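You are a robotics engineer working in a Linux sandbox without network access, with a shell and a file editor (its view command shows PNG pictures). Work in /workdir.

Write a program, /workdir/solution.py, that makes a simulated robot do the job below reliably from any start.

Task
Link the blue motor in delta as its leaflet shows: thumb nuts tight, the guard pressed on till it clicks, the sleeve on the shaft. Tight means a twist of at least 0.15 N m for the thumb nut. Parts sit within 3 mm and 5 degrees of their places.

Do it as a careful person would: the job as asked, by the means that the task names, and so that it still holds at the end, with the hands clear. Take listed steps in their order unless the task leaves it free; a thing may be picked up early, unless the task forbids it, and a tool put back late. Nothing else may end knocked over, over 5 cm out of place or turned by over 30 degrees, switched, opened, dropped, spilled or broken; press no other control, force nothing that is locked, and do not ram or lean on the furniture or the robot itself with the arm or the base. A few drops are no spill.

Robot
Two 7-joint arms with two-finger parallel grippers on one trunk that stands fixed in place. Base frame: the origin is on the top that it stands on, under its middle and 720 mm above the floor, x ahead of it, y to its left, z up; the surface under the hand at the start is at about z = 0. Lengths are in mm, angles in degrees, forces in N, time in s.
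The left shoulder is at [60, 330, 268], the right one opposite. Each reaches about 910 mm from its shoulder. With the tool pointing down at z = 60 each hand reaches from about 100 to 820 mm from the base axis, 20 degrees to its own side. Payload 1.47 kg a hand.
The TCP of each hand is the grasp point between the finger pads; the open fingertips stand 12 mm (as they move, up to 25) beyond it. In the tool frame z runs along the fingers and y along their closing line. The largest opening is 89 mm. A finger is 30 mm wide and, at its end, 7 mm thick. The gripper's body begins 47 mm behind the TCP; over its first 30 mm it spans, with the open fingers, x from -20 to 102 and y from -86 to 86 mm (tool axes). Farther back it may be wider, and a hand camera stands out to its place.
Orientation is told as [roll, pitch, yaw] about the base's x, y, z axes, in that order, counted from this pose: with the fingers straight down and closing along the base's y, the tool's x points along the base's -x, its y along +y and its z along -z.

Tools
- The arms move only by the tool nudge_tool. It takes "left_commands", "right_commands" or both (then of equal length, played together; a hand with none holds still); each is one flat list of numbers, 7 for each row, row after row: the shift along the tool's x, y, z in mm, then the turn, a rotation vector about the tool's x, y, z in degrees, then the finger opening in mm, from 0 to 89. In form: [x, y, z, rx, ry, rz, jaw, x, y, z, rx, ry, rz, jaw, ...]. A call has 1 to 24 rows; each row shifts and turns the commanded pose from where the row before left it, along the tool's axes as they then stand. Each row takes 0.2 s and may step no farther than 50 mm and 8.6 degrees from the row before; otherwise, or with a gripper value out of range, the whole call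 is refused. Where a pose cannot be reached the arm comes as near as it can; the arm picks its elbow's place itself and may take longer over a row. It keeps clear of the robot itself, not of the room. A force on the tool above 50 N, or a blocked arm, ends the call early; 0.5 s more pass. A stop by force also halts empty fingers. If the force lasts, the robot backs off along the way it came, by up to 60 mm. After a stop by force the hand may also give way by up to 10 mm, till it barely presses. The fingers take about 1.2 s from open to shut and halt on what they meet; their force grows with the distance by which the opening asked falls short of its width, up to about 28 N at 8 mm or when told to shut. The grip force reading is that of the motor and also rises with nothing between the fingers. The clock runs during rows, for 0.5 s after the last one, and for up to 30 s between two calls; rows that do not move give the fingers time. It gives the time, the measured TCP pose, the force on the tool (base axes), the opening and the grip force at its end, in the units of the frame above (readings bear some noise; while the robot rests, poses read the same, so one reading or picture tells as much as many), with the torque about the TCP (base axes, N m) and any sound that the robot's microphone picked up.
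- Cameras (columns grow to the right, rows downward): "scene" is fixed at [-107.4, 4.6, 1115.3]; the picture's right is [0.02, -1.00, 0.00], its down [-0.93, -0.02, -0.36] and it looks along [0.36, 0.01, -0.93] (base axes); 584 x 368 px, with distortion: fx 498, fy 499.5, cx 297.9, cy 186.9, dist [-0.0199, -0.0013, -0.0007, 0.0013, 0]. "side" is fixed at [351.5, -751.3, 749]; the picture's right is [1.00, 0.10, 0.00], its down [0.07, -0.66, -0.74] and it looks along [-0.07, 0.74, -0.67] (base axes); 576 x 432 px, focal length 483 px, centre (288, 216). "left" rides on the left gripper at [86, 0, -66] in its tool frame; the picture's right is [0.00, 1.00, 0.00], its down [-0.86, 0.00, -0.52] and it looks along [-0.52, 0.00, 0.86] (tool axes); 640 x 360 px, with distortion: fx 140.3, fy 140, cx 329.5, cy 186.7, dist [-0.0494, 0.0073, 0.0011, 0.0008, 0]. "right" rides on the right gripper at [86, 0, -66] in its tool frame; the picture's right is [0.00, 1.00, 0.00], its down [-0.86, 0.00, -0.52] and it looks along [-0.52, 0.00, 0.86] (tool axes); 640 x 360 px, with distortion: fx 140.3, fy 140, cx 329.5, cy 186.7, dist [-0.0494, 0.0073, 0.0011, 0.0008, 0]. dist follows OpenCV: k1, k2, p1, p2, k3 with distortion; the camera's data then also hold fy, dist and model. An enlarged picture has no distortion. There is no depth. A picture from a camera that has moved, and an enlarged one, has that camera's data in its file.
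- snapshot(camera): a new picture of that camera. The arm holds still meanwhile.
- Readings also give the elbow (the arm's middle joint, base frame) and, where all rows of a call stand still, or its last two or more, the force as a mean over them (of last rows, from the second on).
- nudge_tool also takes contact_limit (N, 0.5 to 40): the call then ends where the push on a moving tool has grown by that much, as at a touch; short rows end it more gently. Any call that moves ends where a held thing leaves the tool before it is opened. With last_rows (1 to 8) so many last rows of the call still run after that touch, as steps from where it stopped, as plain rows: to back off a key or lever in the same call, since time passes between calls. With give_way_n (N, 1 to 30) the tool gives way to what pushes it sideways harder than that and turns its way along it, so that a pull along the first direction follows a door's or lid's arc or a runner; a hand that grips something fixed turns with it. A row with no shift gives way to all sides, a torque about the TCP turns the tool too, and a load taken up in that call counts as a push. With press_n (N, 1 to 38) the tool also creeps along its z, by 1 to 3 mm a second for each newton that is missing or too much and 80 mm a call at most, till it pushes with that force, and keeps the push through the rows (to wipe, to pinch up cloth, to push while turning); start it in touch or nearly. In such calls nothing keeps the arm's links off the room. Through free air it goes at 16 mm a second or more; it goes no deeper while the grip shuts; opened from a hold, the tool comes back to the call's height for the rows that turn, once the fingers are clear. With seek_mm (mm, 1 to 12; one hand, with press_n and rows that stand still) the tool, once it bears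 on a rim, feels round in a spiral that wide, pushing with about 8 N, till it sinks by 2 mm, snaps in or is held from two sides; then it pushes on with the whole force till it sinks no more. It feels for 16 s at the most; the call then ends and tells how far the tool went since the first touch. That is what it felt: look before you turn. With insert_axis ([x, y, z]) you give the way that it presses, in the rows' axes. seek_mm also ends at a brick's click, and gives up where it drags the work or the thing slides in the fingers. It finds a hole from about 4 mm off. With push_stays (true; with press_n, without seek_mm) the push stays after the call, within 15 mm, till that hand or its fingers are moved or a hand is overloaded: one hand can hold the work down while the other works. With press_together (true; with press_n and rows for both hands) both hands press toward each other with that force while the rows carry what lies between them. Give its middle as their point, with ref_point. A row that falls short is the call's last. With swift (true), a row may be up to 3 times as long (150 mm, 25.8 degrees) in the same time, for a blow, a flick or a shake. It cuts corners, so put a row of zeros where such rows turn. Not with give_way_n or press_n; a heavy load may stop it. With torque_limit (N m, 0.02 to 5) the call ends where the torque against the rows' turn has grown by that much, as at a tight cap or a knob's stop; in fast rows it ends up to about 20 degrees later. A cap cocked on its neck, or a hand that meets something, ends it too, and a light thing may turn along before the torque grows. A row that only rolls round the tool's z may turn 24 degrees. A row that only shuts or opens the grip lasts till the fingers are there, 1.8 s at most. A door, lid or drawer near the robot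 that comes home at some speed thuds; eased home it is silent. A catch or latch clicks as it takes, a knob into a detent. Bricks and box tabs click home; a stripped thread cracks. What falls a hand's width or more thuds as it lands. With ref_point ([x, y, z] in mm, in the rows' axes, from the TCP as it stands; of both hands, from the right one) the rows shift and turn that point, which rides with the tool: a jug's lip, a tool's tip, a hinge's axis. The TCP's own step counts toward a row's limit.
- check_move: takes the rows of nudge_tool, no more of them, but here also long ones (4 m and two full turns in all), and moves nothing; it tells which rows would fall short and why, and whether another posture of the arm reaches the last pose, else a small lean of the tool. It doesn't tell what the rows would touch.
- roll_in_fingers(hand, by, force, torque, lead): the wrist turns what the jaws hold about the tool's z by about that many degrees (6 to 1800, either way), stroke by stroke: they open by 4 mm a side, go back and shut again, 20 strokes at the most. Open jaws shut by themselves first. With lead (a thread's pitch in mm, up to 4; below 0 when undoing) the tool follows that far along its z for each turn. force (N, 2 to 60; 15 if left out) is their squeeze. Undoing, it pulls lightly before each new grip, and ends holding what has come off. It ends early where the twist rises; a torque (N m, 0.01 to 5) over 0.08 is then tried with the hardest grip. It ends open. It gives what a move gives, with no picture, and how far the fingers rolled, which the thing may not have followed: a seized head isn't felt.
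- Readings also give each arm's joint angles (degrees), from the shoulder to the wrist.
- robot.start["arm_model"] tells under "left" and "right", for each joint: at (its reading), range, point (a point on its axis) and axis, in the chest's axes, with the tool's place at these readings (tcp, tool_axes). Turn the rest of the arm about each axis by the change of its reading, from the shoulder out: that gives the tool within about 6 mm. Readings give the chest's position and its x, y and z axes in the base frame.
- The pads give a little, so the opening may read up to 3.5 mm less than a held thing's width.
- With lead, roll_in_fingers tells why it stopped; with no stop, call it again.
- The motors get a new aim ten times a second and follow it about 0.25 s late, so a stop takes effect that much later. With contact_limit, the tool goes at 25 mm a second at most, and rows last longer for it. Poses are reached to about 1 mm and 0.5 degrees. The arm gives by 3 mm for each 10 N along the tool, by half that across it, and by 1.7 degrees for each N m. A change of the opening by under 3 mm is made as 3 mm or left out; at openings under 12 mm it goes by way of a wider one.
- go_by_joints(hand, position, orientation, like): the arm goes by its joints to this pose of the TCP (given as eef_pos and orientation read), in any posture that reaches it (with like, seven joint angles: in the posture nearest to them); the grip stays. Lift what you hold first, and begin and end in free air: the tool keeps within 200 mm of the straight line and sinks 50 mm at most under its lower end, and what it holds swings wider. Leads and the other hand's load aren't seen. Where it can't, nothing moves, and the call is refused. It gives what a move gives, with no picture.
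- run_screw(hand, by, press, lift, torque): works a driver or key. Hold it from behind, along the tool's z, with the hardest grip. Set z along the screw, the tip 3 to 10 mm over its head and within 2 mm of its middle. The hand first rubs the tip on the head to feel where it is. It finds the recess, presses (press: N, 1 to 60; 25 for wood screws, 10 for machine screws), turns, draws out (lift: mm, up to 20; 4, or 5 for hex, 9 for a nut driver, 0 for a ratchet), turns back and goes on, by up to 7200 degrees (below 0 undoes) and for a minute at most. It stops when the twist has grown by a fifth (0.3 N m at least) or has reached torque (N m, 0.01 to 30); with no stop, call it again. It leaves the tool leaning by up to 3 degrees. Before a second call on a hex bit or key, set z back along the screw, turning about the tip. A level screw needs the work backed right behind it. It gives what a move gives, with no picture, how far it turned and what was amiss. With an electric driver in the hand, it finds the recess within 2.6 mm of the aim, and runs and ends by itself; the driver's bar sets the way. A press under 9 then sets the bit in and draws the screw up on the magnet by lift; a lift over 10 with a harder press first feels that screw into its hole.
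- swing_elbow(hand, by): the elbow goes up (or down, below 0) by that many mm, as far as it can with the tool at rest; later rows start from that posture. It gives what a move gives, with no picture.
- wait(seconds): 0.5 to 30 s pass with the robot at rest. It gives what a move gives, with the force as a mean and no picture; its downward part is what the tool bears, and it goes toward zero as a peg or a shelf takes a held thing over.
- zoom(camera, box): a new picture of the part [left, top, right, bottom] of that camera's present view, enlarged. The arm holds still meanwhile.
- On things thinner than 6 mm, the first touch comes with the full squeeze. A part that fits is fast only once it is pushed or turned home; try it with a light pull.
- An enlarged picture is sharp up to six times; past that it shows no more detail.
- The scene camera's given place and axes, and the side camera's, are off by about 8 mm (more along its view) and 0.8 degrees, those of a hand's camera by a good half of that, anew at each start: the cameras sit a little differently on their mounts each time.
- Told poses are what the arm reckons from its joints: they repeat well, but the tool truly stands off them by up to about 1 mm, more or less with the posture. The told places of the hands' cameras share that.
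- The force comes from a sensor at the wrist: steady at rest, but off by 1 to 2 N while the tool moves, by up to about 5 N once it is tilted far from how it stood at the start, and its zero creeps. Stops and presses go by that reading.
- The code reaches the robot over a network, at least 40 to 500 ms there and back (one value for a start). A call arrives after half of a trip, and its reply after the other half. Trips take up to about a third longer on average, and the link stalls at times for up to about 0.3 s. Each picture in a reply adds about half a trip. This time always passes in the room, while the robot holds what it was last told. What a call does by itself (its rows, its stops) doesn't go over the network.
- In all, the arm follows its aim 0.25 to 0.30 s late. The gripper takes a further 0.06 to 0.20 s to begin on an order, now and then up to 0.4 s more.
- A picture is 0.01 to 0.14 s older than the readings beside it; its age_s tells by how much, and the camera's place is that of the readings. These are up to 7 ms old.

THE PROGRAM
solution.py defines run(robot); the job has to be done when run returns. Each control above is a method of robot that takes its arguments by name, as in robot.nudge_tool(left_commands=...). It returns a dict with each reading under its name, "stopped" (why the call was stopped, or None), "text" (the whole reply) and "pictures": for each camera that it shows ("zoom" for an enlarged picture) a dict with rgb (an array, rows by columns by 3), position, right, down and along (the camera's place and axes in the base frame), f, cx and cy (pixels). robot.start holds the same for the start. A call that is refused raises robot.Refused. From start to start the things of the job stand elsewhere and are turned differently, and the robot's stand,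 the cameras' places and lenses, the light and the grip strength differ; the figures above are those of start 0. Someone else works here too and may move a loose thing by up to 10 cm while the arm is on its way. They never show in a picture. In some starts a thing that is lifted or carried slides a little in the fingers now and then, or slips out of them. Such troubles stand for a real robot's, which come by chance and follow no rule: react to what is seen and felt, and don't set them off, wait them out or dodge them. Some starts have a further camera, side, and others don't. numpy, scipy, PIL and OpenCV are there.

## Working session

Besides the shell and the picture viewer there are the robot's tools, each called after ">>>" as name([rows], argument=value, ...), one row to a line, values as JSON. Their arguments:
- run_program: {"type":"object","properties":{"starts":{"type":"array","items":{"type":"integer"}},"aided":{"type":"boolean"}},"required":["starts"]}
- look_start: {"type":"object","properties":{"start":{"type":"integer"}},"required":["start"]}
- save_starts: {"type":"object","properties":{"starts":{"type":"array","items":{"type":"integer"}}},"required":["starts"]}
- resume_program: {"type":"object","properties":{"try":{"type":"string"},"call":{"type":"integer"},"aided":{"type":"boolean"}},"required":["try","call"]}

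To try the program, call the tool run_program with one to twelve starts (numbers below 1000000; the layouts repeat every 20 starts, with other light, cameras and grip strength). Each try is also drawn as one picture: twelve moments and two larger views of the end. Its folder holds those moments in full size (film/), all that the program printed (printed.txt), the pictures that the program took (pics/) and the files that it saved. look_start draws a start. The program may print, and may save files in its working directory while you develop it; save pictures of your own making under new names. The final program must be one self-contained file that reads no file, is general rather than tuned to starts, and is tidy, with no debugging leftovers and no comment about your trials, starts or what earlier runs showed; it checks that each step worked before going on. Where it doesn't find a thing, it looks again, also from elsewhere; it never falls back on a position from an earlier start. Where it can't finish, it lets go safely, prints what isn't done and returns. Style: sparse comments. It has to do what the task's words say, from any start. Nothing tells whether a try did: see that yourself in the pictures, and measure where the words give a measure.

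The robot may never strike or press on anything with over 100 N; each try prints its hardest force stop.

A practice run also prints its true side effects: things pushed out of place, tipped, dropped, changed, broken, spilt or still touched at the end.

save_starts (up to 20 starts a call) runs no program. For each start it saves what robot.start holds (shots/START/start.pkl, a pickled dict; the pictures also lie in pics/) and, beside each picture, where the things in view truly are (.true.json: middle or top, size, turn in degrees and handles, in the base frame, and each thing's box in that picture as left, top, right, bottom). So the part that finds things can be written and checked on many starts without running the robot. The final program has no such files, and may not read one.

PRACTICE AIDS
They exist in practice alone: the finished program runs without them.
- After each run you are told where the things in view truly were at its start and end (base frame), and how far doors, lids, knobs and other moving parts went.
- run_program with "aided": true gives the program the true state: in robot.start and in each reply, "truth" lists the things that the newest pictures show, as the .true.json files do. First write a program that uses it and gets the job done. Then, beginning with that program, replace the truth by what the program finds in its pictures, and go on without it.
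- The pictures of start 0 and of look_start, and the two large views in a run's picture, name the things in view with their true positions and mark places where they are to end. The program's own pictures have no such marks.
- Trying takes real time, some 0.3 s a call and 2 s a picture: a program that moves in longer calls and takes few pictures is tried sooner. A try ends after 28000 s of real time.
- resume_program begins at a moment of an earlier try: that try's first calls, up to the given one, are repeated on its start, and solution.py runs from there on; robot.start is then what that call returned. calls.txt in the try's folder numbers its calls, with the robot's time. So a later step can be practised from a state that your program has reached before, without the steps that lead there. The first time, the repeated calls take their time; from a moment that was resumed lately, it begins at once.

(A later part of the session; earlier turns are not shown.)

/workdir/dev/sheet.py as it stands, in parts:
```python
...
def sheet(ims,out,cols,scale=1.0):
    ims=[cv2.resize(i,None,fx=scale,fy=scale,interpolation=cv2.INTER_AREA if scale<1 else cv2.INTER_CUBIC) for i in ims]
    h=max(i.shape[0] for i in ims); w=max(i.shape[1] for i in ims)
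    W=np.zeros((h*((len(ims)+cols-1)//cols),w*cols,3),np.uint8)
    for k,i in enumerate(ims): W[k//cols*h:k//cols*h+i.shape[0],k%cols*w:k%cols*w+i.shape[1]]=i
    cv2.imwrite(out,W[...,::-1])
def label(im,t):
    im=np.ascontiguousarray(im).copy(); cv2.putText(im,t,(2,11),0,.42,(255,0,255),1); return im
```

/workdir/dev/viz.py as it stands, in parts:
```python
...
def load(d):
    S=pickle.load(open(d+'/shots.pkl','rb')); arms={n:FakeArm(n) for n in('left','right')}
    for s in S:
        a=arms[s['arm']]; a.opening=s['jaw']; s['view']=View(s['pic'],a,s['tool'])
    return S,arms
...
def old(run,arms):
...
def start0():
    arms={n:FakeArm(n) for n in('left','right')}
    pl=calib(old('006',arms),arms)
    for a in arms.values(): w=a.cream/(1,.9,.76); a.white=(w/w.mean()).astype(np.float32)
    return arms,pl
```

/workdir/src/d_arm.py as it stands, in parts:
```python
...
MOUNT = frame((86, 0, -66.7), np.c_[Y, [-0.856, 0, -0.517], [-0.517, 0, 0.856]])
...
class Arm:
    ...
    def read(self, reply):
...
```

```bash
cd /workdir && cat src/d_arm.py src/e_room.py src/harness.py src/t_collect.py dev/viz.py dev/build.sh
```

```text
# ---------------------------------------------------------------- arms

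MOUNT = frame((86, 0, -66.7), np.c_[Y, [-0.856, 0, -0.517], [-0.517, 0, 0.856]])
WRIST = (0, 0, -247)
GIVE = np.array([0.15, 0.15, 0.3])
TRAVEL_Z = 275


class Arm:
    def __init__(self, robot, name):
        self.robot, self.name = robot, name
        self.side = 1 if name == 'left' else -1
        self.shoulder = np.array([60, 330 * self.side, 268.0])
        self.mount, self.white = MOUNT, np.ones(3, np.float32)
        self.lens = View(robot.start['pictures'][name])
        self.read(robot.start)
        self.aim, self.jaw, self.rest = self.pose, self.opening, self.force
        self.adrift = self.touching = False

    def read(self, reply):
        def reading(key):
            return np.array(reply[f'{self.name}_{key}'], float)
        axes = Rotation.from_euler('xyz', reading('orientation'), degrees=True).as_matrix()
        self.pose = frame(reading('eef_pos'), axes @ np.diag([-1, 1, -1]))
        self.force, self.torque = reading('force'), reading('ft_torque')
        self.opening, self.joints = float(reading('opening')), reading('joint angles')
        self.stopped, self.heard = reply.get('stopped'), str(reply.get('heard') or '')

    def rows(self, way, step=48, degrees=8.4):
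        rows, pose = [], self.aim
        for goal in way:
            change = inv(pose) @ goal
            count = int(max(norm(change[:3, 3]) / step, norm(rotvec(change)) / degrees)) + 1
            stride, spin = (goal - pose)[:3, 3] / count, rotvec(change) / count
            for _ in range(count):
                rows.append([*(pose[:3, :3].T @ stride), *spin, self.jaw])
                pose = frame(stride) @ pose @ turn(spin)
        return rows

    def play(self, rows, **options):
        """Runs rows and keeps track of the commanded pose; false if they were cut short."""
        for first in range(0, len(rows), 24):
            chunk = rows[first:first + 24]
            commands = {f'{self.name}_commands': [float(v) for row in chunk for v in row]}
            self.read(self.robot.nudge_tool(**commands, **options))
            for row in chunk:
                self.aim = self.aim @ frame(row[:3]) @ turn(row[3:6])
            miss = inv(self.aim) @ self.pose
            load = self.pose[:3, :3].T @ (self.force - self.rest)
            if self.stopped or 'press_n' in options:
                self.aim, self.adrift = self.pose @ frame(-GIVE * load), True
            elif norm(load) < 4 or not self.touching:
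                gain = 1 if self.adrift or norm(miss[:3, 3]) > 3 else 0.3
                self.aim = self.aim @ frame(gain * miss[:3, 3]) @ turn(rotvec(miss), gain)
                self.adrift = False
            if self.stopped:
                return False
            if not self.touching and not options:
                self.rest = self.force
        return True

    def move(self, *way, jaw=None, step=48, **options):
        self.jaw = self.jaw if jaw is None else jaw
        return self.play(self.rows(way, step), **options)

    def grip(self, jaw):
        self.jaw = jaw
        return self.play([[0] * 6 + [jaw]])

    def reaches(self, way):
        rows = self.rows(way, step=1000, degrees=170)
        try:
            reply = self.robot.check_move(
                **{f'{self.name}_commands': [float(v) for row in rows for v in row]})
        except self.robot.Refused:
            return False
        return not reply.get(f'{self.name} hand would fall short')

    def winding(self, pose):
        """The camera's bearing from the way out of the shoulder; the wrist ends near 180."""
        return wrap(split(pose)[1] - heading(pose[:3, 3] - self.shoulder))

    def comfort(self, pose):
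        """A rough cost of the posture for that pose, infinite where it is out of reach."""
        stretch = norm(apply(pose, WRIST) - self.shoulder)
        if not 185 < stretch < 730:
            return np.inf
        return (max(0, 300 - stretch) + max(0, stretch - 600)) / 150 + stretch / 3000 \
            + (self.winding(pose) / 170) ** 4

    def route(self, goal, height):
        """Up to that height, across round the shoulder and down, within the wrist's range."""
        start, felt = self.aim, self.side * self.joints[6]
        wound = felt + wrap(self.winding(start) - felt)
        unwind = self.winding(goal) - wound
        ends = [np.array([*pose[:2, 3], max(pose[2, 3], height)]) for pose in (start, goal)]
        least = min(280, *(norm((end - self.shoulder)[:2]) for end in ends))
        leans = split(start)[0], split(goal)[0]
        way = []
        for t in np.linspace(0, 1, int(max(abs(unwind) / 48, norm(ends[1] - ends[0]) / 140)) + 2):
            out = ends[0] + t * (ends[1] - ends[0]) - self.shoulder
            out[:2] *= max(1, least / norm(out[:2]))
            way.append(frame(self.shoulder + out) @ turn(leans[0] + t * (leans[1] - leans[0]))
                       @ pointing_down((0, 0, 0), heading(out) + wound + t * unwind))
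        way = way[gap(way[0], start) < 1:]
        return way + [goal] * bool(gap(way[-1], goal) > 0.01)

    def zoom(self, point, times):
        u, v = self.lens.pixels(apply(inv(self.pose @ self.mount), point))
        size = np.array(self.lens.rgb.shape[1::-1])
        half = size / times / 2
        middle = np.clip([u, v], half, size - half)
        box = [int(round(edge)) for edge in (*(middle - half), *(middle + half))]
        reply = self.robot.zoom(camera=self.name, box=box)
        return View(reply['pictures']['zoom'], self, self.pose)


# ---------------------------------------------------------------- room for the hand

MOTOR = [Solid(apply(turn(X, -90), lathe([(20, -100), (50, -91), (66, -74), (69, -60), (69, 100),
                                          (55, 112), (20, 116)], y=79, sides=16))),
         Solid(block((-48, -65, -60), (48, 65, -4))),
         Solid(block((-69, -62, BOARD), (69, 62, BOARD + 16))),
         Solid(apply(SHAFT_TIP, SHAFT[0].points))]
GROUND = [Solid(block((-125, -380, TABLE - 20), (135, 360, BOARD))),
          Solid(block((-900, -1200, TABLE - 300), (900, 1200, TABLE)))]
TRUNK = [Solid(lathe([(64, 0), (64, 16), (46, 150), (46, 220)], 60, y, 12)) for y in (-330, 330)]
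TRUNK += [Solid(lathe([(46, 0), (46, 75)], sides=12)), Solid(block((-40, -26, 70), (78, 26, 92)))]
STAND = [Solid(np.r_[SHEET, SHEET * (1, 1, 0)])]
WALL = [Solid(np.r_[SHEET, SHEET * (1, 1, 0)] * (1, 4, 1))]


def lattice(*axes):
    return np.array(list(itertools.product(*axes)), float)


def fingertip(opening):
    return np.interp(opening, (40, 89), (25, 12))


def finger_points(opening):
    half, tip = opening / 2, fingertip(opening)
    points = np.r_[lattice((-13, -6.5, 0, 6.5, 13), (half, half + 7), [tip]),
                   lattice((-15, 15), (half, half + 7), tip - np.array([2, 9, 16, 26])),
                   lattice((-8, 0, 8), [half + 13.5], tip - np.array([9, 20]))]
    return np.r_[points, points * (1, -1, 1)]


def hand_points(opening):
    half, tip = opening / 2, fingertip(opening)
    knuckle = np.interp(opening, (21, 40, 89), (62, 66, 86))
    bends = np.array([(half + 14, tip - 30), (half + 26, tip - 38), (knuckle, -36), (knuckle, -55)])
    bends = np.r_[bends, (bends[1:] + bends[:-1]) / 2]
    parts = [finger_points(opening)]
    parts += [lattice((-17, 0, 17), (-y, y), [z]) for y, z in bends]
    for z in (-47, -70, -95, -125, -155):
        x = np.interp(z, (-155, -47), (37, 24))
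        parts.append(lattice((-x, 0, x), np.linspace(-52, 52, 7), [z]))
    parts.append(lattice((-57, -40), (-17, 0, 17), (-82, -100, -120)))
    parts.append(lattice((68, 90, 110), (-20, 0, 20), (-57, -80, -104)))
    parts.append(lathe([(53, -160), (60, -190), (110, -215), (115, -270)], sides=16))
    return np.concatenate(parts)


def clearance(points, obstacles):
    """For each point, how much room it has beyond the margins of the obstacles."""
    room = np.full(points.shape[:-1], 99.0)
    for solids, pose, margin in obstacles:
        local = apply(inv(pose), points)
        low, high = local.reshape(-1, 3).min(0) - 30, local.reshape(-1, 3).max(0) + 30
        for solid in solids:
            near = (solid.points.max(0) > low).all() and (solid.points.min(0) < high).all()
            if near and solid.planes is not None:
                room = np.minimum(room, solid.distance(local) - margin)
    return room


def sweep(points, poses, step=20):
    """The points at every stage of a way through the poses."""
    stages = [poses[0]]
    for start, goal in zip(poses, poses[1:]):
        spin = rotvec(inv(start) @ goal)
        for t in np.linspace(0, 1, int(max(gap(start, goal) / step, norm(spin) / 12)) + 2)[1:]:
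            stages.append(frame(t * (goal - start)[:3, 3]) @ start @ turn(spin, t))
    return np.array([apply(stage, points) for stage in stages])


# ---------------------------------------------------------------- ways to hold a part

class Hold:
    """Two faces to close on: their normal, their distance, and points midway between them."""

    def __init__(self, axis, width, patch, depth, price=0.0):
        self.axis, self.width, self.patch = np.array(axis, float), width, patch
        self.depth, self.price = depth, price


FACE = np.linspace(-6, 6, 5)
HOLDS = {'link': [Hold(Y, 14.8, lattice(FACE, [0], np.linspace(3.5, 9.5, 4)), 4.2),
                  Hold(X, 16, lattice([0], FACE, np.linspace(4.5, 9.5, 4)), 3.5, 0.2),
                  Hold(X, 56, lattice([0], np.linspace(-6, 6, 9), [0.85]), 5, 0.6)],
         'nut': [Hold(Y, 20.5, lattice([0], [0], np.linspace(12, 22, 9)), 6)],
         'sleeve': [Hold(Y, 21.8, lattice([0], [0], np.linspace(8, 30, 9)), 5)],
         'guard': [Hold(Y, 25.7, lattice([0], [0], np.linspace(47, 56, 5)), 10.5)]}
# Per angle from upright at which a part may be let go: the work still left, and the longest drop.
RELEASES = {'link': {0: (1, 7), 25: (1.3, 7), 45: (1.6, 6), 90: (4, 2)},
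            'nut': {0: (1, 2), 10: (1.4, 1), 90: (3, 3), 180: (5, 1)},
            'sleeve': {90: (1, 2), 0: (3, 1), 180: (3, 1)},
            'guard': {0: (1, 2)}}


class Part:
    def __init__(self, kind, pose, view=None):
        self.kind, self.pose, self.view = kind, pose, view
        self.model, self.failures = MODELS[kind], 0

    @property
    def centre(self):
        return middle(self.kind, self.pose)


class Grasp:
    def __init__(self, tool, hold, held, cost):
        self.tool, self.hold, self.held, self.cost = tool, hold, held, cost
        self.opening = hold.width + 10


def hand_axes(part, hold):
    """Tool orientations that close along the hold's axis."""
    axes = part.pose[:3, :3]
    closing = [axes @ hold.axis]
    if part.kind != 'link':
        level = np.cross(axes[:, 2], Z)
        if norm(level) > 0.5:
            closing = [level / norm(level)]
        else:
            closing = [axes @ apply(turn(Z, yaw), Y) for yaw in range(0, 180, 15)]
    elif 0.1 < abs(closing[0][2]) < 0.6:
        eased = closing[0] - Z * np.clip(closing[0][2], -0.17, 0.17)
        closing.append(eased / norm(eased))
    for way in closing:
        if abs(way[2]) > 0.6:
            continue
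        down = way * way[2] - Z
        downs = [apply(turn(way, lean), down) for lean in
                 (0, -12, 12, -25, 25, -36, 36, -45, 45, -52, 52, -58, 58)]
        square = way * (way @ axes[:, 2]) - axes[:, 2]
        if 2 < angle(square, down) < 55:
            downs.append(square)
        for down, y in itertools.product(downs, (way, -way)):
            z = down / norm(down)
            yield np.c_[np.cross(y, z), y, z], angle(way, closing[0])


def releases(kind, held):
    """Ways to put down a part held so: cost, longest drop, the tool above a floor at z = 0."""
    for lean, (left, drop) in RELEASES[kind].items():
        if kind == 'link' and lean and abs(held[1, 0]) < 0.7:
            continue
        for signed in {lean, wrap(-lean)}:
            tool = pointing_down((0, 0, 0), 0)
            tool = tool @ turn(Y, signed - np.degrees(np.arctan2(-held[0, 2], -held[2, 2])) * -1)
            if tool[2, 2] < -0.45:
                low = apply(tool @ held, corners(kind))[:, 2].min()
                yield left + 0.3 * (1 + tool[2, 2]), drop, shift(z=-low) @ tool


def release_height(tool, drop, opening):
    """How high the part has to be let go for the hand to clear the floor, or None."""
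    lift = max(0.0, 1 - apply(tool, hand_points(opening))[:, 2].min())
    body = apply(tool, hand_points(opening)[len(finger_points(opening)):])
    return lift if lift <= drop and body[:, 2].min() + lift > 6 else None




# ======================= development harness =======================
import pickle, time, traceback
LOGF = open('log.txt', 'w')
np.set_printoptions(precision=2, suppress=True, linewidth=200)
def say(*a): print(*a, file=LOGF, flush=True)
SHOTS = []
class Spy:
    def __init__(s, r): s._r = r; s.start = r.start; s.Refused = r.Refused; s.n = 0; s.truth = r.start.get('truth'); s.t = r.start.get('time_s'); s.last = r.start
    def __getattr__(s, name):
        f = getattr(s._r, name)
        def call(**k):
            try: out = f(**k)
            except s._r.Refused as e:
                say('REFUSED', name, str(e)[:200]); raise
            s.n += 1; s.truth = out.get('truth', s.truth); s.t = out.get('time_s', s.t)
            if name == 'check_move':
                if any('fall short' in q and out[q] for q in out): say(f'#{s.n} check', out['text'][:230].replace('\n', ' | '))
            elif name in ('zoom', 'snapshot'): s.pic = out
            else:
                s.last = out
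                h = 'left' if 'left_commands' in k or k.get('hand') == 'left' else 'right'
                opts = {a: b for a, b in k.items() if not a.endswith('commands')}
                extra = {q: (v[:110] if isinstance(v, str) else v) for q, v in out.items() if v is not None and not q.startswith(('left', 'right', 'chest', 'time_s', 'truth', 'pictures', 'text', 'stopped in'))}
                say(f'#{s.n} t={s.t} {h[0]} n={len(k.get(h+"_commands", []))//7}', out[h+'_eef_pos'], out[h+'_orientation'], 'F', out[h+'_force'], 'Tz', out[h+'_ft_torque'][2], 'o', out[h+'_opening'], 'q7', out[h+'_joint angles'][6], opts or '', extra or '')
            return out
        return call
_zoom = Arm.zoom
def _spy_zoom(self, point, times):
    v = _zoom(self, point, times)
    SHOTS.append(dict(n=self.robot.n, arm=self.name, pic=self.robot.pic['pictures']['zoom'], tool=v.tool, mount=self.mount, white=self.white, jaw=self.opening, point=np.array(point), times=times, truth=self.robot.truth, tag=TAG[0], keys=list(self.robot.pic)))
    return v
Arm.zoom = _spy_zoom
TAG = ['']
def dump(): pickle.dump(SHOTS, open('shots.pkl', 'wb'))
PLATE_Z=155.4
def run(robot):
    robot=Spy(robot)
    arms=[Arm(robot,n) for n in ('left','right')]
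    things=robot.start['truth']
    C=find_plate([View(p) for p in robot.start['pictures'].values()]); say('coarse',C)
    def go(a,goal,h=TRAVEL_Z):
        way=a.route(a.aim,goal,h)
        if not a.reaches(way): say('NOT REACHED',goal[:3,3]); return False
        return a.move(*way)
    def park(a): return go(a,pointing_down((150,600*a.side,290),a.side*20))
    for a in arms: a.move(frame((*a.aim[:2,3],290),a.aim[:3,:3]))
    park(arms[1])
    for a in arms:
        az=heading(C-a.shoulder)
        for psi,pitch,roll,d in ((110,0,0,120),(50,25,0,90),(0,-20,0,85),(-50,0,20,85),(-110,0,0,70))[::1 if a.side>0 else -1]:
            goal=pointing_down(C,az-psi)@turn(Y,pitch)@turn(X,roll)@shift(-25,0,-d)
            if go(a,goal,0):
                TAG[0]='cal'; a.zoom(C,2.3)
        goal=pointing_down((C[0],C[1]+205*a.side,285),90*a.side)
        if go(a,goal):
            TAG[0]='survey'; a.zoom((C[0],C[1]+235*a.side,10),2)
            for t in robot.start['truth']+[t for t in robot.truth if not any(t['centre']==u['centre'] for u in robot.start['truth'])]:
                if t['name'] in('thumb nut','blue strap link','clear guard','shaft sleeve') and (t['centre'][1]-C[1])*a.side>-30:
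                    TAG[0]=t['name']; a.zoom(t['centre'],6 if t['name']!='clear guard' else 4)
        if a.side>0: park(a)
    dump()
import sys,pickle,glob; sys.path.insert(0,'/workdir/dev')
from sheet import *
import sol; from sol import *
np.set_printoptions(precision=2,suppress=True,linewidth=200)
class FakeArm:
    def __init__(s,name): s.name=name; s.mount=MOUNT; s.white=np.ones(3,np.float32); s.opening=89
def load(d):
    S=pickle.load(open(d+'/shots.pkl','rb')); arms={n:FakeArm(n) for n in('left','right')}
    for s in S:
        a=arms[s['arm']]; a.opening=s['jaw']; s['view']=View(s['pic'],a,s['tool'])
    return S,arms
def draw(s,model,pose,half=None,z=2,scene=(),text='',gamma=.75):
    v=s['view']; im=(255*(s['pic']['rgb']/255.)**gamma).astype(np.uint8)
    im=cv2.resize(im,None,fx=z,fy=z,interpolation=cv2.INTER_CUBIC)
    if pose is not None:
        P,uv,n,m,t=match(model,pose,v,blockers_of(v,scene),3.)
        for q,mm,tt in zip(v.project(apply(pose,P)),m,t):
            cv2.circle(im,tuple(int(round(x*16)) for x in (q+.5)*z-.5),12,(0,255,0) if tt>.5 and abs(mm)<1.3 else (255,0,0),-1,cv2.LINE_AA,4)
    if half:
        c=v.project(apply(pose,np.concatenate([x.points for x in model]).mean(0))) if pose is not None else v.project(s['point'])
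        im=cv2.getRectSubPix(im,(2*half*z,2*half*z),tuple(float(int(x*z))+.5 for x in c))
    return label(im,text)
def calib(S,arms,verbose=False):
    plates={}
    for n,a in arms.items():
        T=frame(S[0]['point']); sights=[]
        for s in S:
            if s['tag']!='cal' or s['arm']!=n: continue
            P,su=track(sol.PLATE,T,s['view'],30)
            if su>.6: sights.append((s['view'],P)); T=frame(P[:3,3])
            else: print('miss',su)
        a.mount,plates[n],e=adjust_mount(sights,a.mount)
        if verbose: print(n,(a.mount-MOUNT)[:3,3],rotvec(inv(MOUNT)@a.mount),plates[n][:3,3],rotvec(plates[n])[2].round(2),round(e,3),[round(float(support(sol.PLATE,plates[n],v)),2) for v,_ in sights],end=' ')
        cols=np.concatenate([v.sample(v.project(apply(plates[n],[[(x,y,0) for x in(-8,0,8) for y in range(-50,51,5)]])))[0] for v,_ in sights])
        a.cream=np.median(cols,0)
        if verbose: print(a.cream)
    return plates
KIND={'thumb nut':'nut','blue strap link':'link','clear guard':'guard','shaft sleeve':'sleeve'}
def datasets():
    for d,(pl,m) in pickle.load(open('/workdir/dev/cal.pkl','rb')).items():
        S,arms=load(d)
        for n,a in arms.items():
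            a.mount=m[n][0]; w=m[n][1]/(1,.9,.76); a.white=(w/w.mean()).astype(np.float32)
        yield d,S,arms,pl
def old(run,arms):
    S=[]
    for k,e in enumerate(pickle.load(open(f'/workdir/runs/{run}_start0/log.pkl','rb'))):
        cam,p,st=e[:3]
        if cam not in arms: continue
        tool=frame(st[cam+'_eef_pos'],Rotation.from_euler('xyz',st[cam+'_orientation'],degrees=True).as_matrix()@np.diag([-1,1,-1]))
        arms[cam].opening=st[cam+'_opening']
        S.append(dict(n=k,arm=cam,pic=p,tool=tool,jaw=st[cam+'_opening'],view=View(p,arms[cam],tool),tag=e[3] if len(e)>3 else 'cal',point=np.array([353,60,155.4]),truth=e[4] if len(e)>4 else None))
    return S
def start0():
    arms={n:FakeArm(n) for n in('left','right')}
    pl=calib(old('006',arms),arms)
    for a in arms.values(): w=a.cream/(1,.9,.76); a.white=(w/w.mean()).astype(np.float32)
    return arms,pl
#!/bin/bash
# build.sh [test file]: joins the parts; with a test file the harness is added
cd /workdir
cat src/[a-g]_*.py > /tmp/joined.py
if [ -n "$1" ]; then cat /tmp/joined.py src/harness.py src/$1 > solution.py; else cp /tmp/joined.py solution.py; fi
cp /tmp/joined.py dev/sol.py
python3 -m py_compile solution.py
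```

View /workdir/start0/pics/000_scene.png

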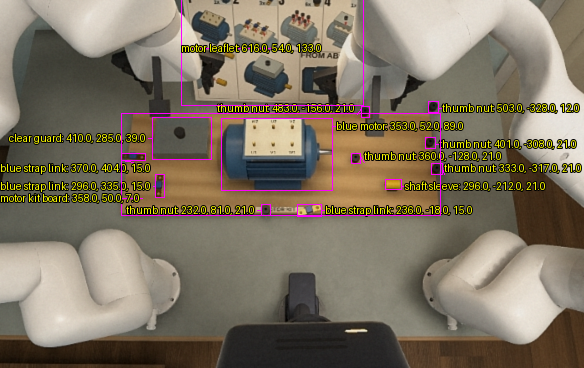

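View /workdir/start0/pics/000_side.png

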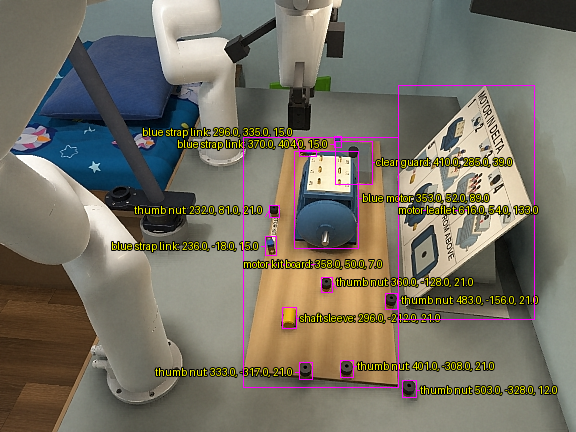

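```bash
cd /workdir && ls shots shots/7 shots/7/pics runs runs/013_start2 && cat shots/7/pics/000_scene.true.json | head -c 3500; cat dev/sheet.py dev/evalzoom.py
```

```text
runs:
002_start0
003_start0
005_start0
006_start0
007_start0
008_start0
009_start0
010_start0
011_start0
012_start15
012_start7
013_start11
013_start13
013_start14
013_start17
013_start18
013_start2
013_start4
013_start8

runs/013_start2:
calls.txt
film
film.png
log.txt
pics
printed.txt
shots.pkl
solution.py

shots:
0
1
10
11
12
13
14
15
16
17
18
19
2
20
21
22
23
24
25
26
27
28
29
3
30
31
32
33
34
35
36
37
38
39
4
5
6
7
8
9

shots/7:
pics
start.pkl

shots/7/pics:
000_left.json
000_left.png
000_left.true.json
000_right.json
000_right.png
000_right.true.json
000_scene.json
000_scene.png
000_scene.true.json
000_side.json
000_side.png
000_side.true.json
{"time_s": 0.0, "things": [{"name": "blue strap link", "centre": [172.0, 142.0, 13.0], "size": [15.0, 56.0, 11.0], "yaw": 60.0, "tilt": 16, "foot_top_z": [0.0, 26.0], "box": [243, 246, 270, 261]}, {"name": "blue strap link", "centre": [170.0, 223.0, 8.0], "size": [15.0, 56.0, 11.0], "yaw": 180.0, "tilt": 90, "foot_top_z": [0.0, 15.0], "box": [221, 223, 239, 241]}, {"name": "blue strap link", "centre": [203.0, 467.0, 15.0], "size": [15.0, 56.0, 11.0], "yaw": 119.0, "tilt": 0, "foot_top_z": [9.0, 20.0], "box": [164, 158, 178, 176]}, {"name": "shaft sleeve", "centre": [246.0, -163.0, 21.0], "size": [22.0, 22.0, 33.0], "yaw": 86.0, "tilt": 90, "foot_top_z": [10.0, 32.0], "box": [385, 311, 406, 331]}, {"name": "thumb nut", "centre": [429.0, -159.0, 21.0], "size": [21.0, 21.0, 23.0], "yaw": -32.0, "tilt": 0, "foot_top_z": [9.0, 32.0], "box": [441, 251, 452, 264]}, {"name": "thumb nut", "centre": [297.0, -88.0, 21.0], "size": [21.0, 21.0, 23.0], "yaw": -122.0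, "tilt": 0, "foot_top_z": [9.0, 32.0], "box": [375, 271, 386, 286]}, {"name": "thumb nut", "centre": [297.0, -45.0, 21.0], "size": [21.0, 21.0, 23.0], "yaw": 171.0, "tilt": 0, "foot_top_z": [9.0, 32.0], "box": [358, 259, 369, 272]}, {"name": "thumb nut", "centre": [396.0, -90.0, 21.0], "size": [21.0, 21.0, 23.0], "yaw": 74.0, "tilt": 0, "foot_top_z": [9.0, 32.0], "box": [404, 241, 415, 255]}, {"name": "thumb nut", "centre": [338.0, -94.0, 21.0], "size": [21.0, 21.0, 23.0], "yaw": 117.0, "tilt": 0, "foot_top_z": [9.0, 32.0], "box": [389, 261, 401, 274]}, {"name": "thumb nut", "centre": [330.0, -227.0, 21.0], "size": [21.0, 21.0, 23.0], "yaw": 28.0, "tilt": 0, "foot_top_z": [9.0, 32.0], "box": [443, 305, 456, 318]}, {"name": "clear guard", "centre": [376.0, 351.0, 39.0], "size": [127.0, 93.0, 59.0], "yaw": 35.0, "tilt": 0, "foot_top_z": [9.0, 68.0], "box": [230, 122, 279, 173]}, {"name": "blue motor", "centre": [303.0, 102.0, 89.0], "size": [244.0, 136.0, 159.0], "yaw": -90.0, "tilt": 0, "foot_top_z": [9.0, 168.0], "box": [254, 155, 360, 261]}, {"name": "motor kit board", "centre": [308.0, 100.0, 7.0], "size": [740.0, 260.0, 14.0], "yaw": -90.0, "tilt": 0, "foot_top_z": [0.0, 14.0], "box": [162, 117, 494, 380]}, {"name": "motor leaflet", "centre": [567.0, 115.0, 133.0], "size": [420.0, 193.0, 265.0], "yaw": -90.0, "tilt": 0, "foot_top_z": [0.0, 265.0], "box": [290, 23, 464, 233]}]}import sys,pickle,glob,cv2,numpy as np
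def sheet(ims,out,cols,scale=1.0):
    ims=[cv2.resize(i,None,fx=scale,fy=scale,interpolation=cv2.INTER_AREA if scale<1 else cv2.INTER_CUBIC) for i in ims]
    h=max(i.shape[0] for i in ims); w=max(i.shape[1] for i in ims)
    W=np.zeros((h*((len(ims)+cols-1)//cols),w*cols,3),np.uint8)
    for k,i in enumerate(ims): W[k//cols*h:k//cols*h+i.shape[0],k%cols*w:k%cols*w+i.shape[1]]=i
    cv2.imwrite(out,W[...,::-1])
def label(im,t):
    im=np.ascontiguousarray(im).copy(); cv2.putText(im,t,(2,11),0,.42,(255,0,255),1); return im
exec(open('/workdir/dev/viz.py').read())
import time
ims=[];res=[]
for d,S,arms,pl in datasets():
    for s in S:
        if s['tag'] not in KIND: continue
        kind=KIND[s['tag']]; v=s['view']; t=min([t for t in s['truth'] if t['name']==s['tag']],key=lambda t:norm(t['centre']-s['point']),default=None)
        if t is None or norm(t['centre']-s['point'])>3: print('no truth',d,kind); continue
        t0=time.time(); c=s['point']+(0,0,{'guard':20,'nut':4}.get(kind,0))
        sp=[x for x in spots(v,c,25,.75) if kind in SPOTS[x[0]][4]]
        if not sp: print('no spot',d,kind,t['centre']); continue
        floor=0 if t['foot_top_z'][0]<5 else 9.4
        P,m=identify(kind,v,v.project(sp[0][1]),floor); e=middle(kind,P)-t['centre']; tilt=angle(P[:3,2],Z)
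        res.append((d,s['n'],kind,P,m))
        if norm(e[:2])>5 or abs(tilt-t['tilt'])>6 or m<.6:
            print(d[14:],kind,e,round(tilt),t['tilt'],round(m,2),round(support(MODELS[kind],P,v),2),round(time.time()-t0,2))
            ims.append(draw(s,MODELS[kind],P,70 if kind!='guard' else 140,2 if kind!='guard' else 1,text=f'{d[14:]} {m:.2f}'))
pickle.dump(res,open('/tmp/res.pkl','wb'))
for k in MODELS: print(k,np.percentile([r[4] for r in res if r[2]==k],[0,10,50,90]))
sheet(ims[:35],'/tmp/a.png',7)
```

```bash
cd /workdir && cat > dev/layouts.py <<'E'
import json,glob,numpy as np
def things(k):
    out=[]
    for f in sorted(glob.glob(f'/workdir/shots/{k}/pics/*.true.json'))+sorted(glob.glob(f'/workdir/shots/{k+20}/pics/*.true.json')):
        for t in json.load(open(f))['things']:
            if not any(u['name']==t['name'] and np.linalg.norm(np.subtract(u['centre'],t['centre']))<6 for u in out): out.append(t)
    return out
if __name__=='__main__':
    for k in range(20):
        T=things(k); m=[t for t in T if t['name']=='blue motor'][0]; l=[t for t in T if t['name']=='motor leaflet'][0]
        s=f"{k}: M{m['centre'][:2]} L{l['centre'][:2]} ".replace('.0','')
        for n,c in (('blue strap link','l'),('thumb nut','n'),('clear guard','g'),('shaft sleeve','s')):
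            for t in T:
                if t['name']==n:
                    s+=f" {c}({t['centre'][0]:.0f},{t['centre'][1]:.0f}"+(f",t{t['tilt']}" if t['tilt'] and c!='s' else '')+(f",y{t['yaw']:.0f}" if c in 'lgs' or t['tilt'] else '')+('_' if t['foot_top_z'][0]<5 else '')+')'
        print(s)
E
python3 dev/layouts.py
```

```text
0: M[353, 52] L[616, 54]  l(236,-18,y-163) l(370,404,y176) l(296,335,y-90) n(232,81) n(401,-308) n(503,-328_) n(483,-156) n(360,-128) n(333,-317) g(410,285,y-90) s(296,-212,y89)
1: M[353, 2] L[620, -61]  l(242,0,y-124) l(379,351,y82) l(296,285,y-90) n(457,-295) n(371,-369) n(326,-157) n(476,15) n(346,-271) n(428,-369) g(452,244,y-105) s(296,-262,y87)
2: M[353, -48] L[621, -7]  l(235,-44,y118) l(373,278,y-96) l(296,235,y-90) n(250,-113) n(581,-289,t90,y53_) n(419,-318) n(465,-65) n(374,-288) n(480,-397) g(410,185,y-90) s(296,-312,y86)
3: M[353, 2] L[626, -82]  l(237,131,y-6) l(246,40,y17) l(296,285,y-90) n(249,-103) n(379,-212) n(445,-282) n(453,113) n(324,-337) n(354,-427,t90,y68_) g(410,235,y-90) s(296,-263,y87)
4: M[253, 2] L[528, 0]  l(144,-39,y124) l(123,89,t28,y-22_) l(196,285,y-90) n(277,-181) n(149,28) n(199,-160) n(404,-182_) n(372,-369) n(117,-156_) g(311,258,y113) s(196,-263,y88)
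5: M[253, -48] L[517, -120]  l(288,132,y-21) l(219,282,y36) l(196,235,y-90) n(379,-412) n(237,-270) n(138,-155) n(368,-126) n(306,-328) n(251,-433_) g(363,236,y-176) s(196,-313,y88)
6: M[253, -48] L[529, -9]  l(133,69,y160) l(203,326,t16,y-155_) l(196,235,y-90) n(132,-219) n(131,-184) n(246,-276) n(403,-178_) n(259,-373) n(208,-204) g(324,225,y39) s(196,-313,y89)
7: M[303, 102] L[567, 115]  l(172,142,t16,y60_) l(170,223,t90,y180_) l(203,467,y119) n(429,-159) n(297,-88) n(297,-45) n(396,-90) n(338,-94) n(330,-227) g(376,351,y35) s(246,-163,y86)
8: M[253, 2] L[516, 22]  l(254,360,y-169) l(217,229,y7) l(196,285,y-90) n(371,-353) n(288,-399,t90,y-9_) n(241,-395,t90,y-2_) n(293,-165) n(325,-331) n(279,-249) g(310,235,y-90) s(196,-263,y88)
9: M[253, -48] L[528, -50]  l(218,287,y-1) l(129,23,y-13) l(196,235,y-90) n(144,-146) n(237,-400) n(147,-201) n(419,54,t90,y-95_) n(218,-200) n(270,-232) g(323,214,y5) s(196,-313,y88)
10: M[253, 2] L[527, -26]  l(217,231,y-73) l(142,111,y166) l(196,285,y-90) n(227,-158) n(226,-381_) n(180,-149) n(350,43) n(302,-314) n(408,-390,t90,y45_) g(317,282,y-93) s(196,-263,y88)
11: M[303, -48] L[579, -59]  l(169,73,t20,y27_) l(256,120,y26) l(246,235,y-90) n(207,-77) n(275,-358) n(435,-313) n(383,-234) n(240,-220) n(181,-184) g(387,210,y-132) s(246,-313,y88)
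12: M[353, 2] L[628, 0]  l(236,-26,y14) l(256,164,y-83) l(295,354,y-138) n(351,-188) n(451,-361) n(499,-288_) n(465,-89) n(230,-122) n(411,-329) g(476,302,y-31) s(296,-263,y88)
13: M[253, 102] L[513, 138]  l(140,215,y4) l(196,335,y-90) l(184,407,y-166) n(138,52) n(226,-93) n(342,-254) n(360,36) n(100,-69,t90,y96_) n(386,-231) g(322,346,y73) s(196,-163,y88)
14: M[353, -198] L[624, -225]  l(361,-43,y112) l(316,173,t18,y1_) l(303,109,y-112) n(333,-424) n(458,-490) n(255,-273) n(511,-152,t90,y-73_) n(256,-350) n(329,-568) g(437,122,y138) s(296,-462,y87)
15: M[353, 2] L[628, -37]  l(233,18,y100) l(206,128,t90,y17_) l(261,369,y-75) n(518,-206,t90,y79_) n(361,-223) n(435,-381_) n(496,61_) n(182,-56,t180,y-108_) n(366,-267) g(414,291,y72) s(296,-262,y86)
16: M[253, 2] L[516, -1]  l(144,81,y17) l(200,193,y-149) l(199,272,y101) n(115,-89_) n(306,-271) n(419,-358,t90,y81_) n(356,65) n(354,-233) n(182,-169) g(364,317,y43) s(196,-263,y87)
17: M[253, -98] L[519, -192]  l(113,-12,t16,y27_) l(252,261,y39) l(196,185,y-90) n(129,-235) n(297,-373) n(246,-319) n(340,-286) n(132,-165) n(178,-262) g(322,150,y101) s(196,-363,y87)
18: M[353, 2] L[617, 3]  l(220,76,t15,y-68_) l(296,235,y-90) l(296,285,y-90) n(237,-115) n(474,-261) n(322,-195) n(461,-71) n(416,-418,t180,y-35_) n(353,-300) g(413,266,y47) s(296,-263,y85)
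19: M[303, -48] L[572, -166]  l(183,-176,y-45) l(246,185,y-90) l(246,235,y-90) n(355,-281) n(444,-431_) n(206,-83) n(436,-66) n(291,-220) n(420,-364) g(358,276,y-65) s(246,-313,y88)
```

```bash
cd /workdir && dev/build.sh t_collect.py && cat > /tmp/x.py <<'E'
exec(open('/workdir/dev/viz.py').read())
arms,pl=start0()
for n,a in arms.items(): print(n,(a.mount-MOUNT)[:3,3],pl[n][:3,3])
ims=[]
for run in('008','009'):
    for s in old(run,arms):
        print(run,s['n'],s['arm'],s['tag'],s['tool'][:3,3],s['jaw'],round(s['pic']['f']/140,1))
        ims.append(label(s['pic']['rgb'],f"{run} {s['n']} {s['tag']}"))
sheet(ims,'/tmp/a.png',5,.5)
E
python3 /tmp/x.py
```

```text
left [-1.8  -0.42  4.56] [352.87  60.11 155.52]
right [-3.61  7.13  0.25] [353.08  60.2  155.84]
008 0 left linkpre [295.7 334.9  72.8] 39.8 3.9
008 1 left linkat [295.7 334.7  37.6] 39.8 3.9
008 2 left linkover [353.   19.4 203.6] 14.8 2.9
008 4 left linkstuck [353.3  19.5 195. ] 14.8 2.9
008 5 left linkdown [352.3  20.9 182.4] 14.8 2.9
008 6 left linkdone [353.1  24.  221.2] 26.1 2.9
008 7 left linkpre [371.3 404.   72.5] 40.2 3.9
008 8 left linkat [371.  403.9  37.4] 40.2 3.9
008 9 left linkover [355.   58.8 204.2] 14.8 2.9
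008 11 left linkstuck [355.2  59.3 196.7] 14.8 2.9
008 12 left linkdown [352.7  60.3 183.6] 14.8 2.9
008 13 left linkdone [355.   60.4 228.7] 26.1 2.9
008 14 left linkpre [236.  -18.9  72.8] 40.2 3.9
008 15 left linkat [237.7 -23.   58.9] 44.5 3.9
008 16 left linkover [359.3  98.1 200.9] 0.0 2.9
008 18 left linkstuck [357.8  98.8 192.6] 0.0 2.9
008 19 left linkdown [359.8  95.2 192.3] 0.0 2.9
008 20 left linkdone [355.1  99.5 224.7] 26.1 2.9
008 21 right nutpre [ 359.4 -127.1   80.5] 39.8 3.9
008 22 right nutover [371.9  20.1 210.4] 20.7 2.9
008 23 right nutdown [372.5  19.6 199.1] 20.7 2.9
008 29 right nutdone [373.3  20.1 239.2] 32.8 2.9
008 30 right nutpre [ 400.1 -307.9   79.9] 39.8 3.9
008 31 right nutover [334.9  20.7 211.4] 20.3 2.9
008 32 right nutdown [335.6  20.3 203.8] 20.3 2.9
008 38 right nutdone [335.8  20.1 238.4] 32.8 2.9
009 0 left guardpre [410.5 284.9 140.5] 49.9 1.8
009 1 left guardover [353.   59.7 249.2] 25.7 1.5
009 3 left guarddown [353.7  60.1 221.2] 25.7 1.5
009 6 left guarddone [351.6  59.8 267.8] 45.2 1.8
009 7 right shaft [ 351.3 -119.5  171.2] 45.2 2.4
009 8 right shaft2 [ 351.7 -139.7  130.5] 45.2 2.4
009 9 right sleevepre [ 294.9 -222.8   77.2] 45.2 3.9
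009 10 right sleevegrip [ 295.9 -222.5   42.7] 21.8 3.9
009 11 right sleevebefore [ 351.4 -106.8  101.6] 21.8 2.8
009 16 right sleevedone [349.8 -87.7 157.6] 44.9 2.9
```

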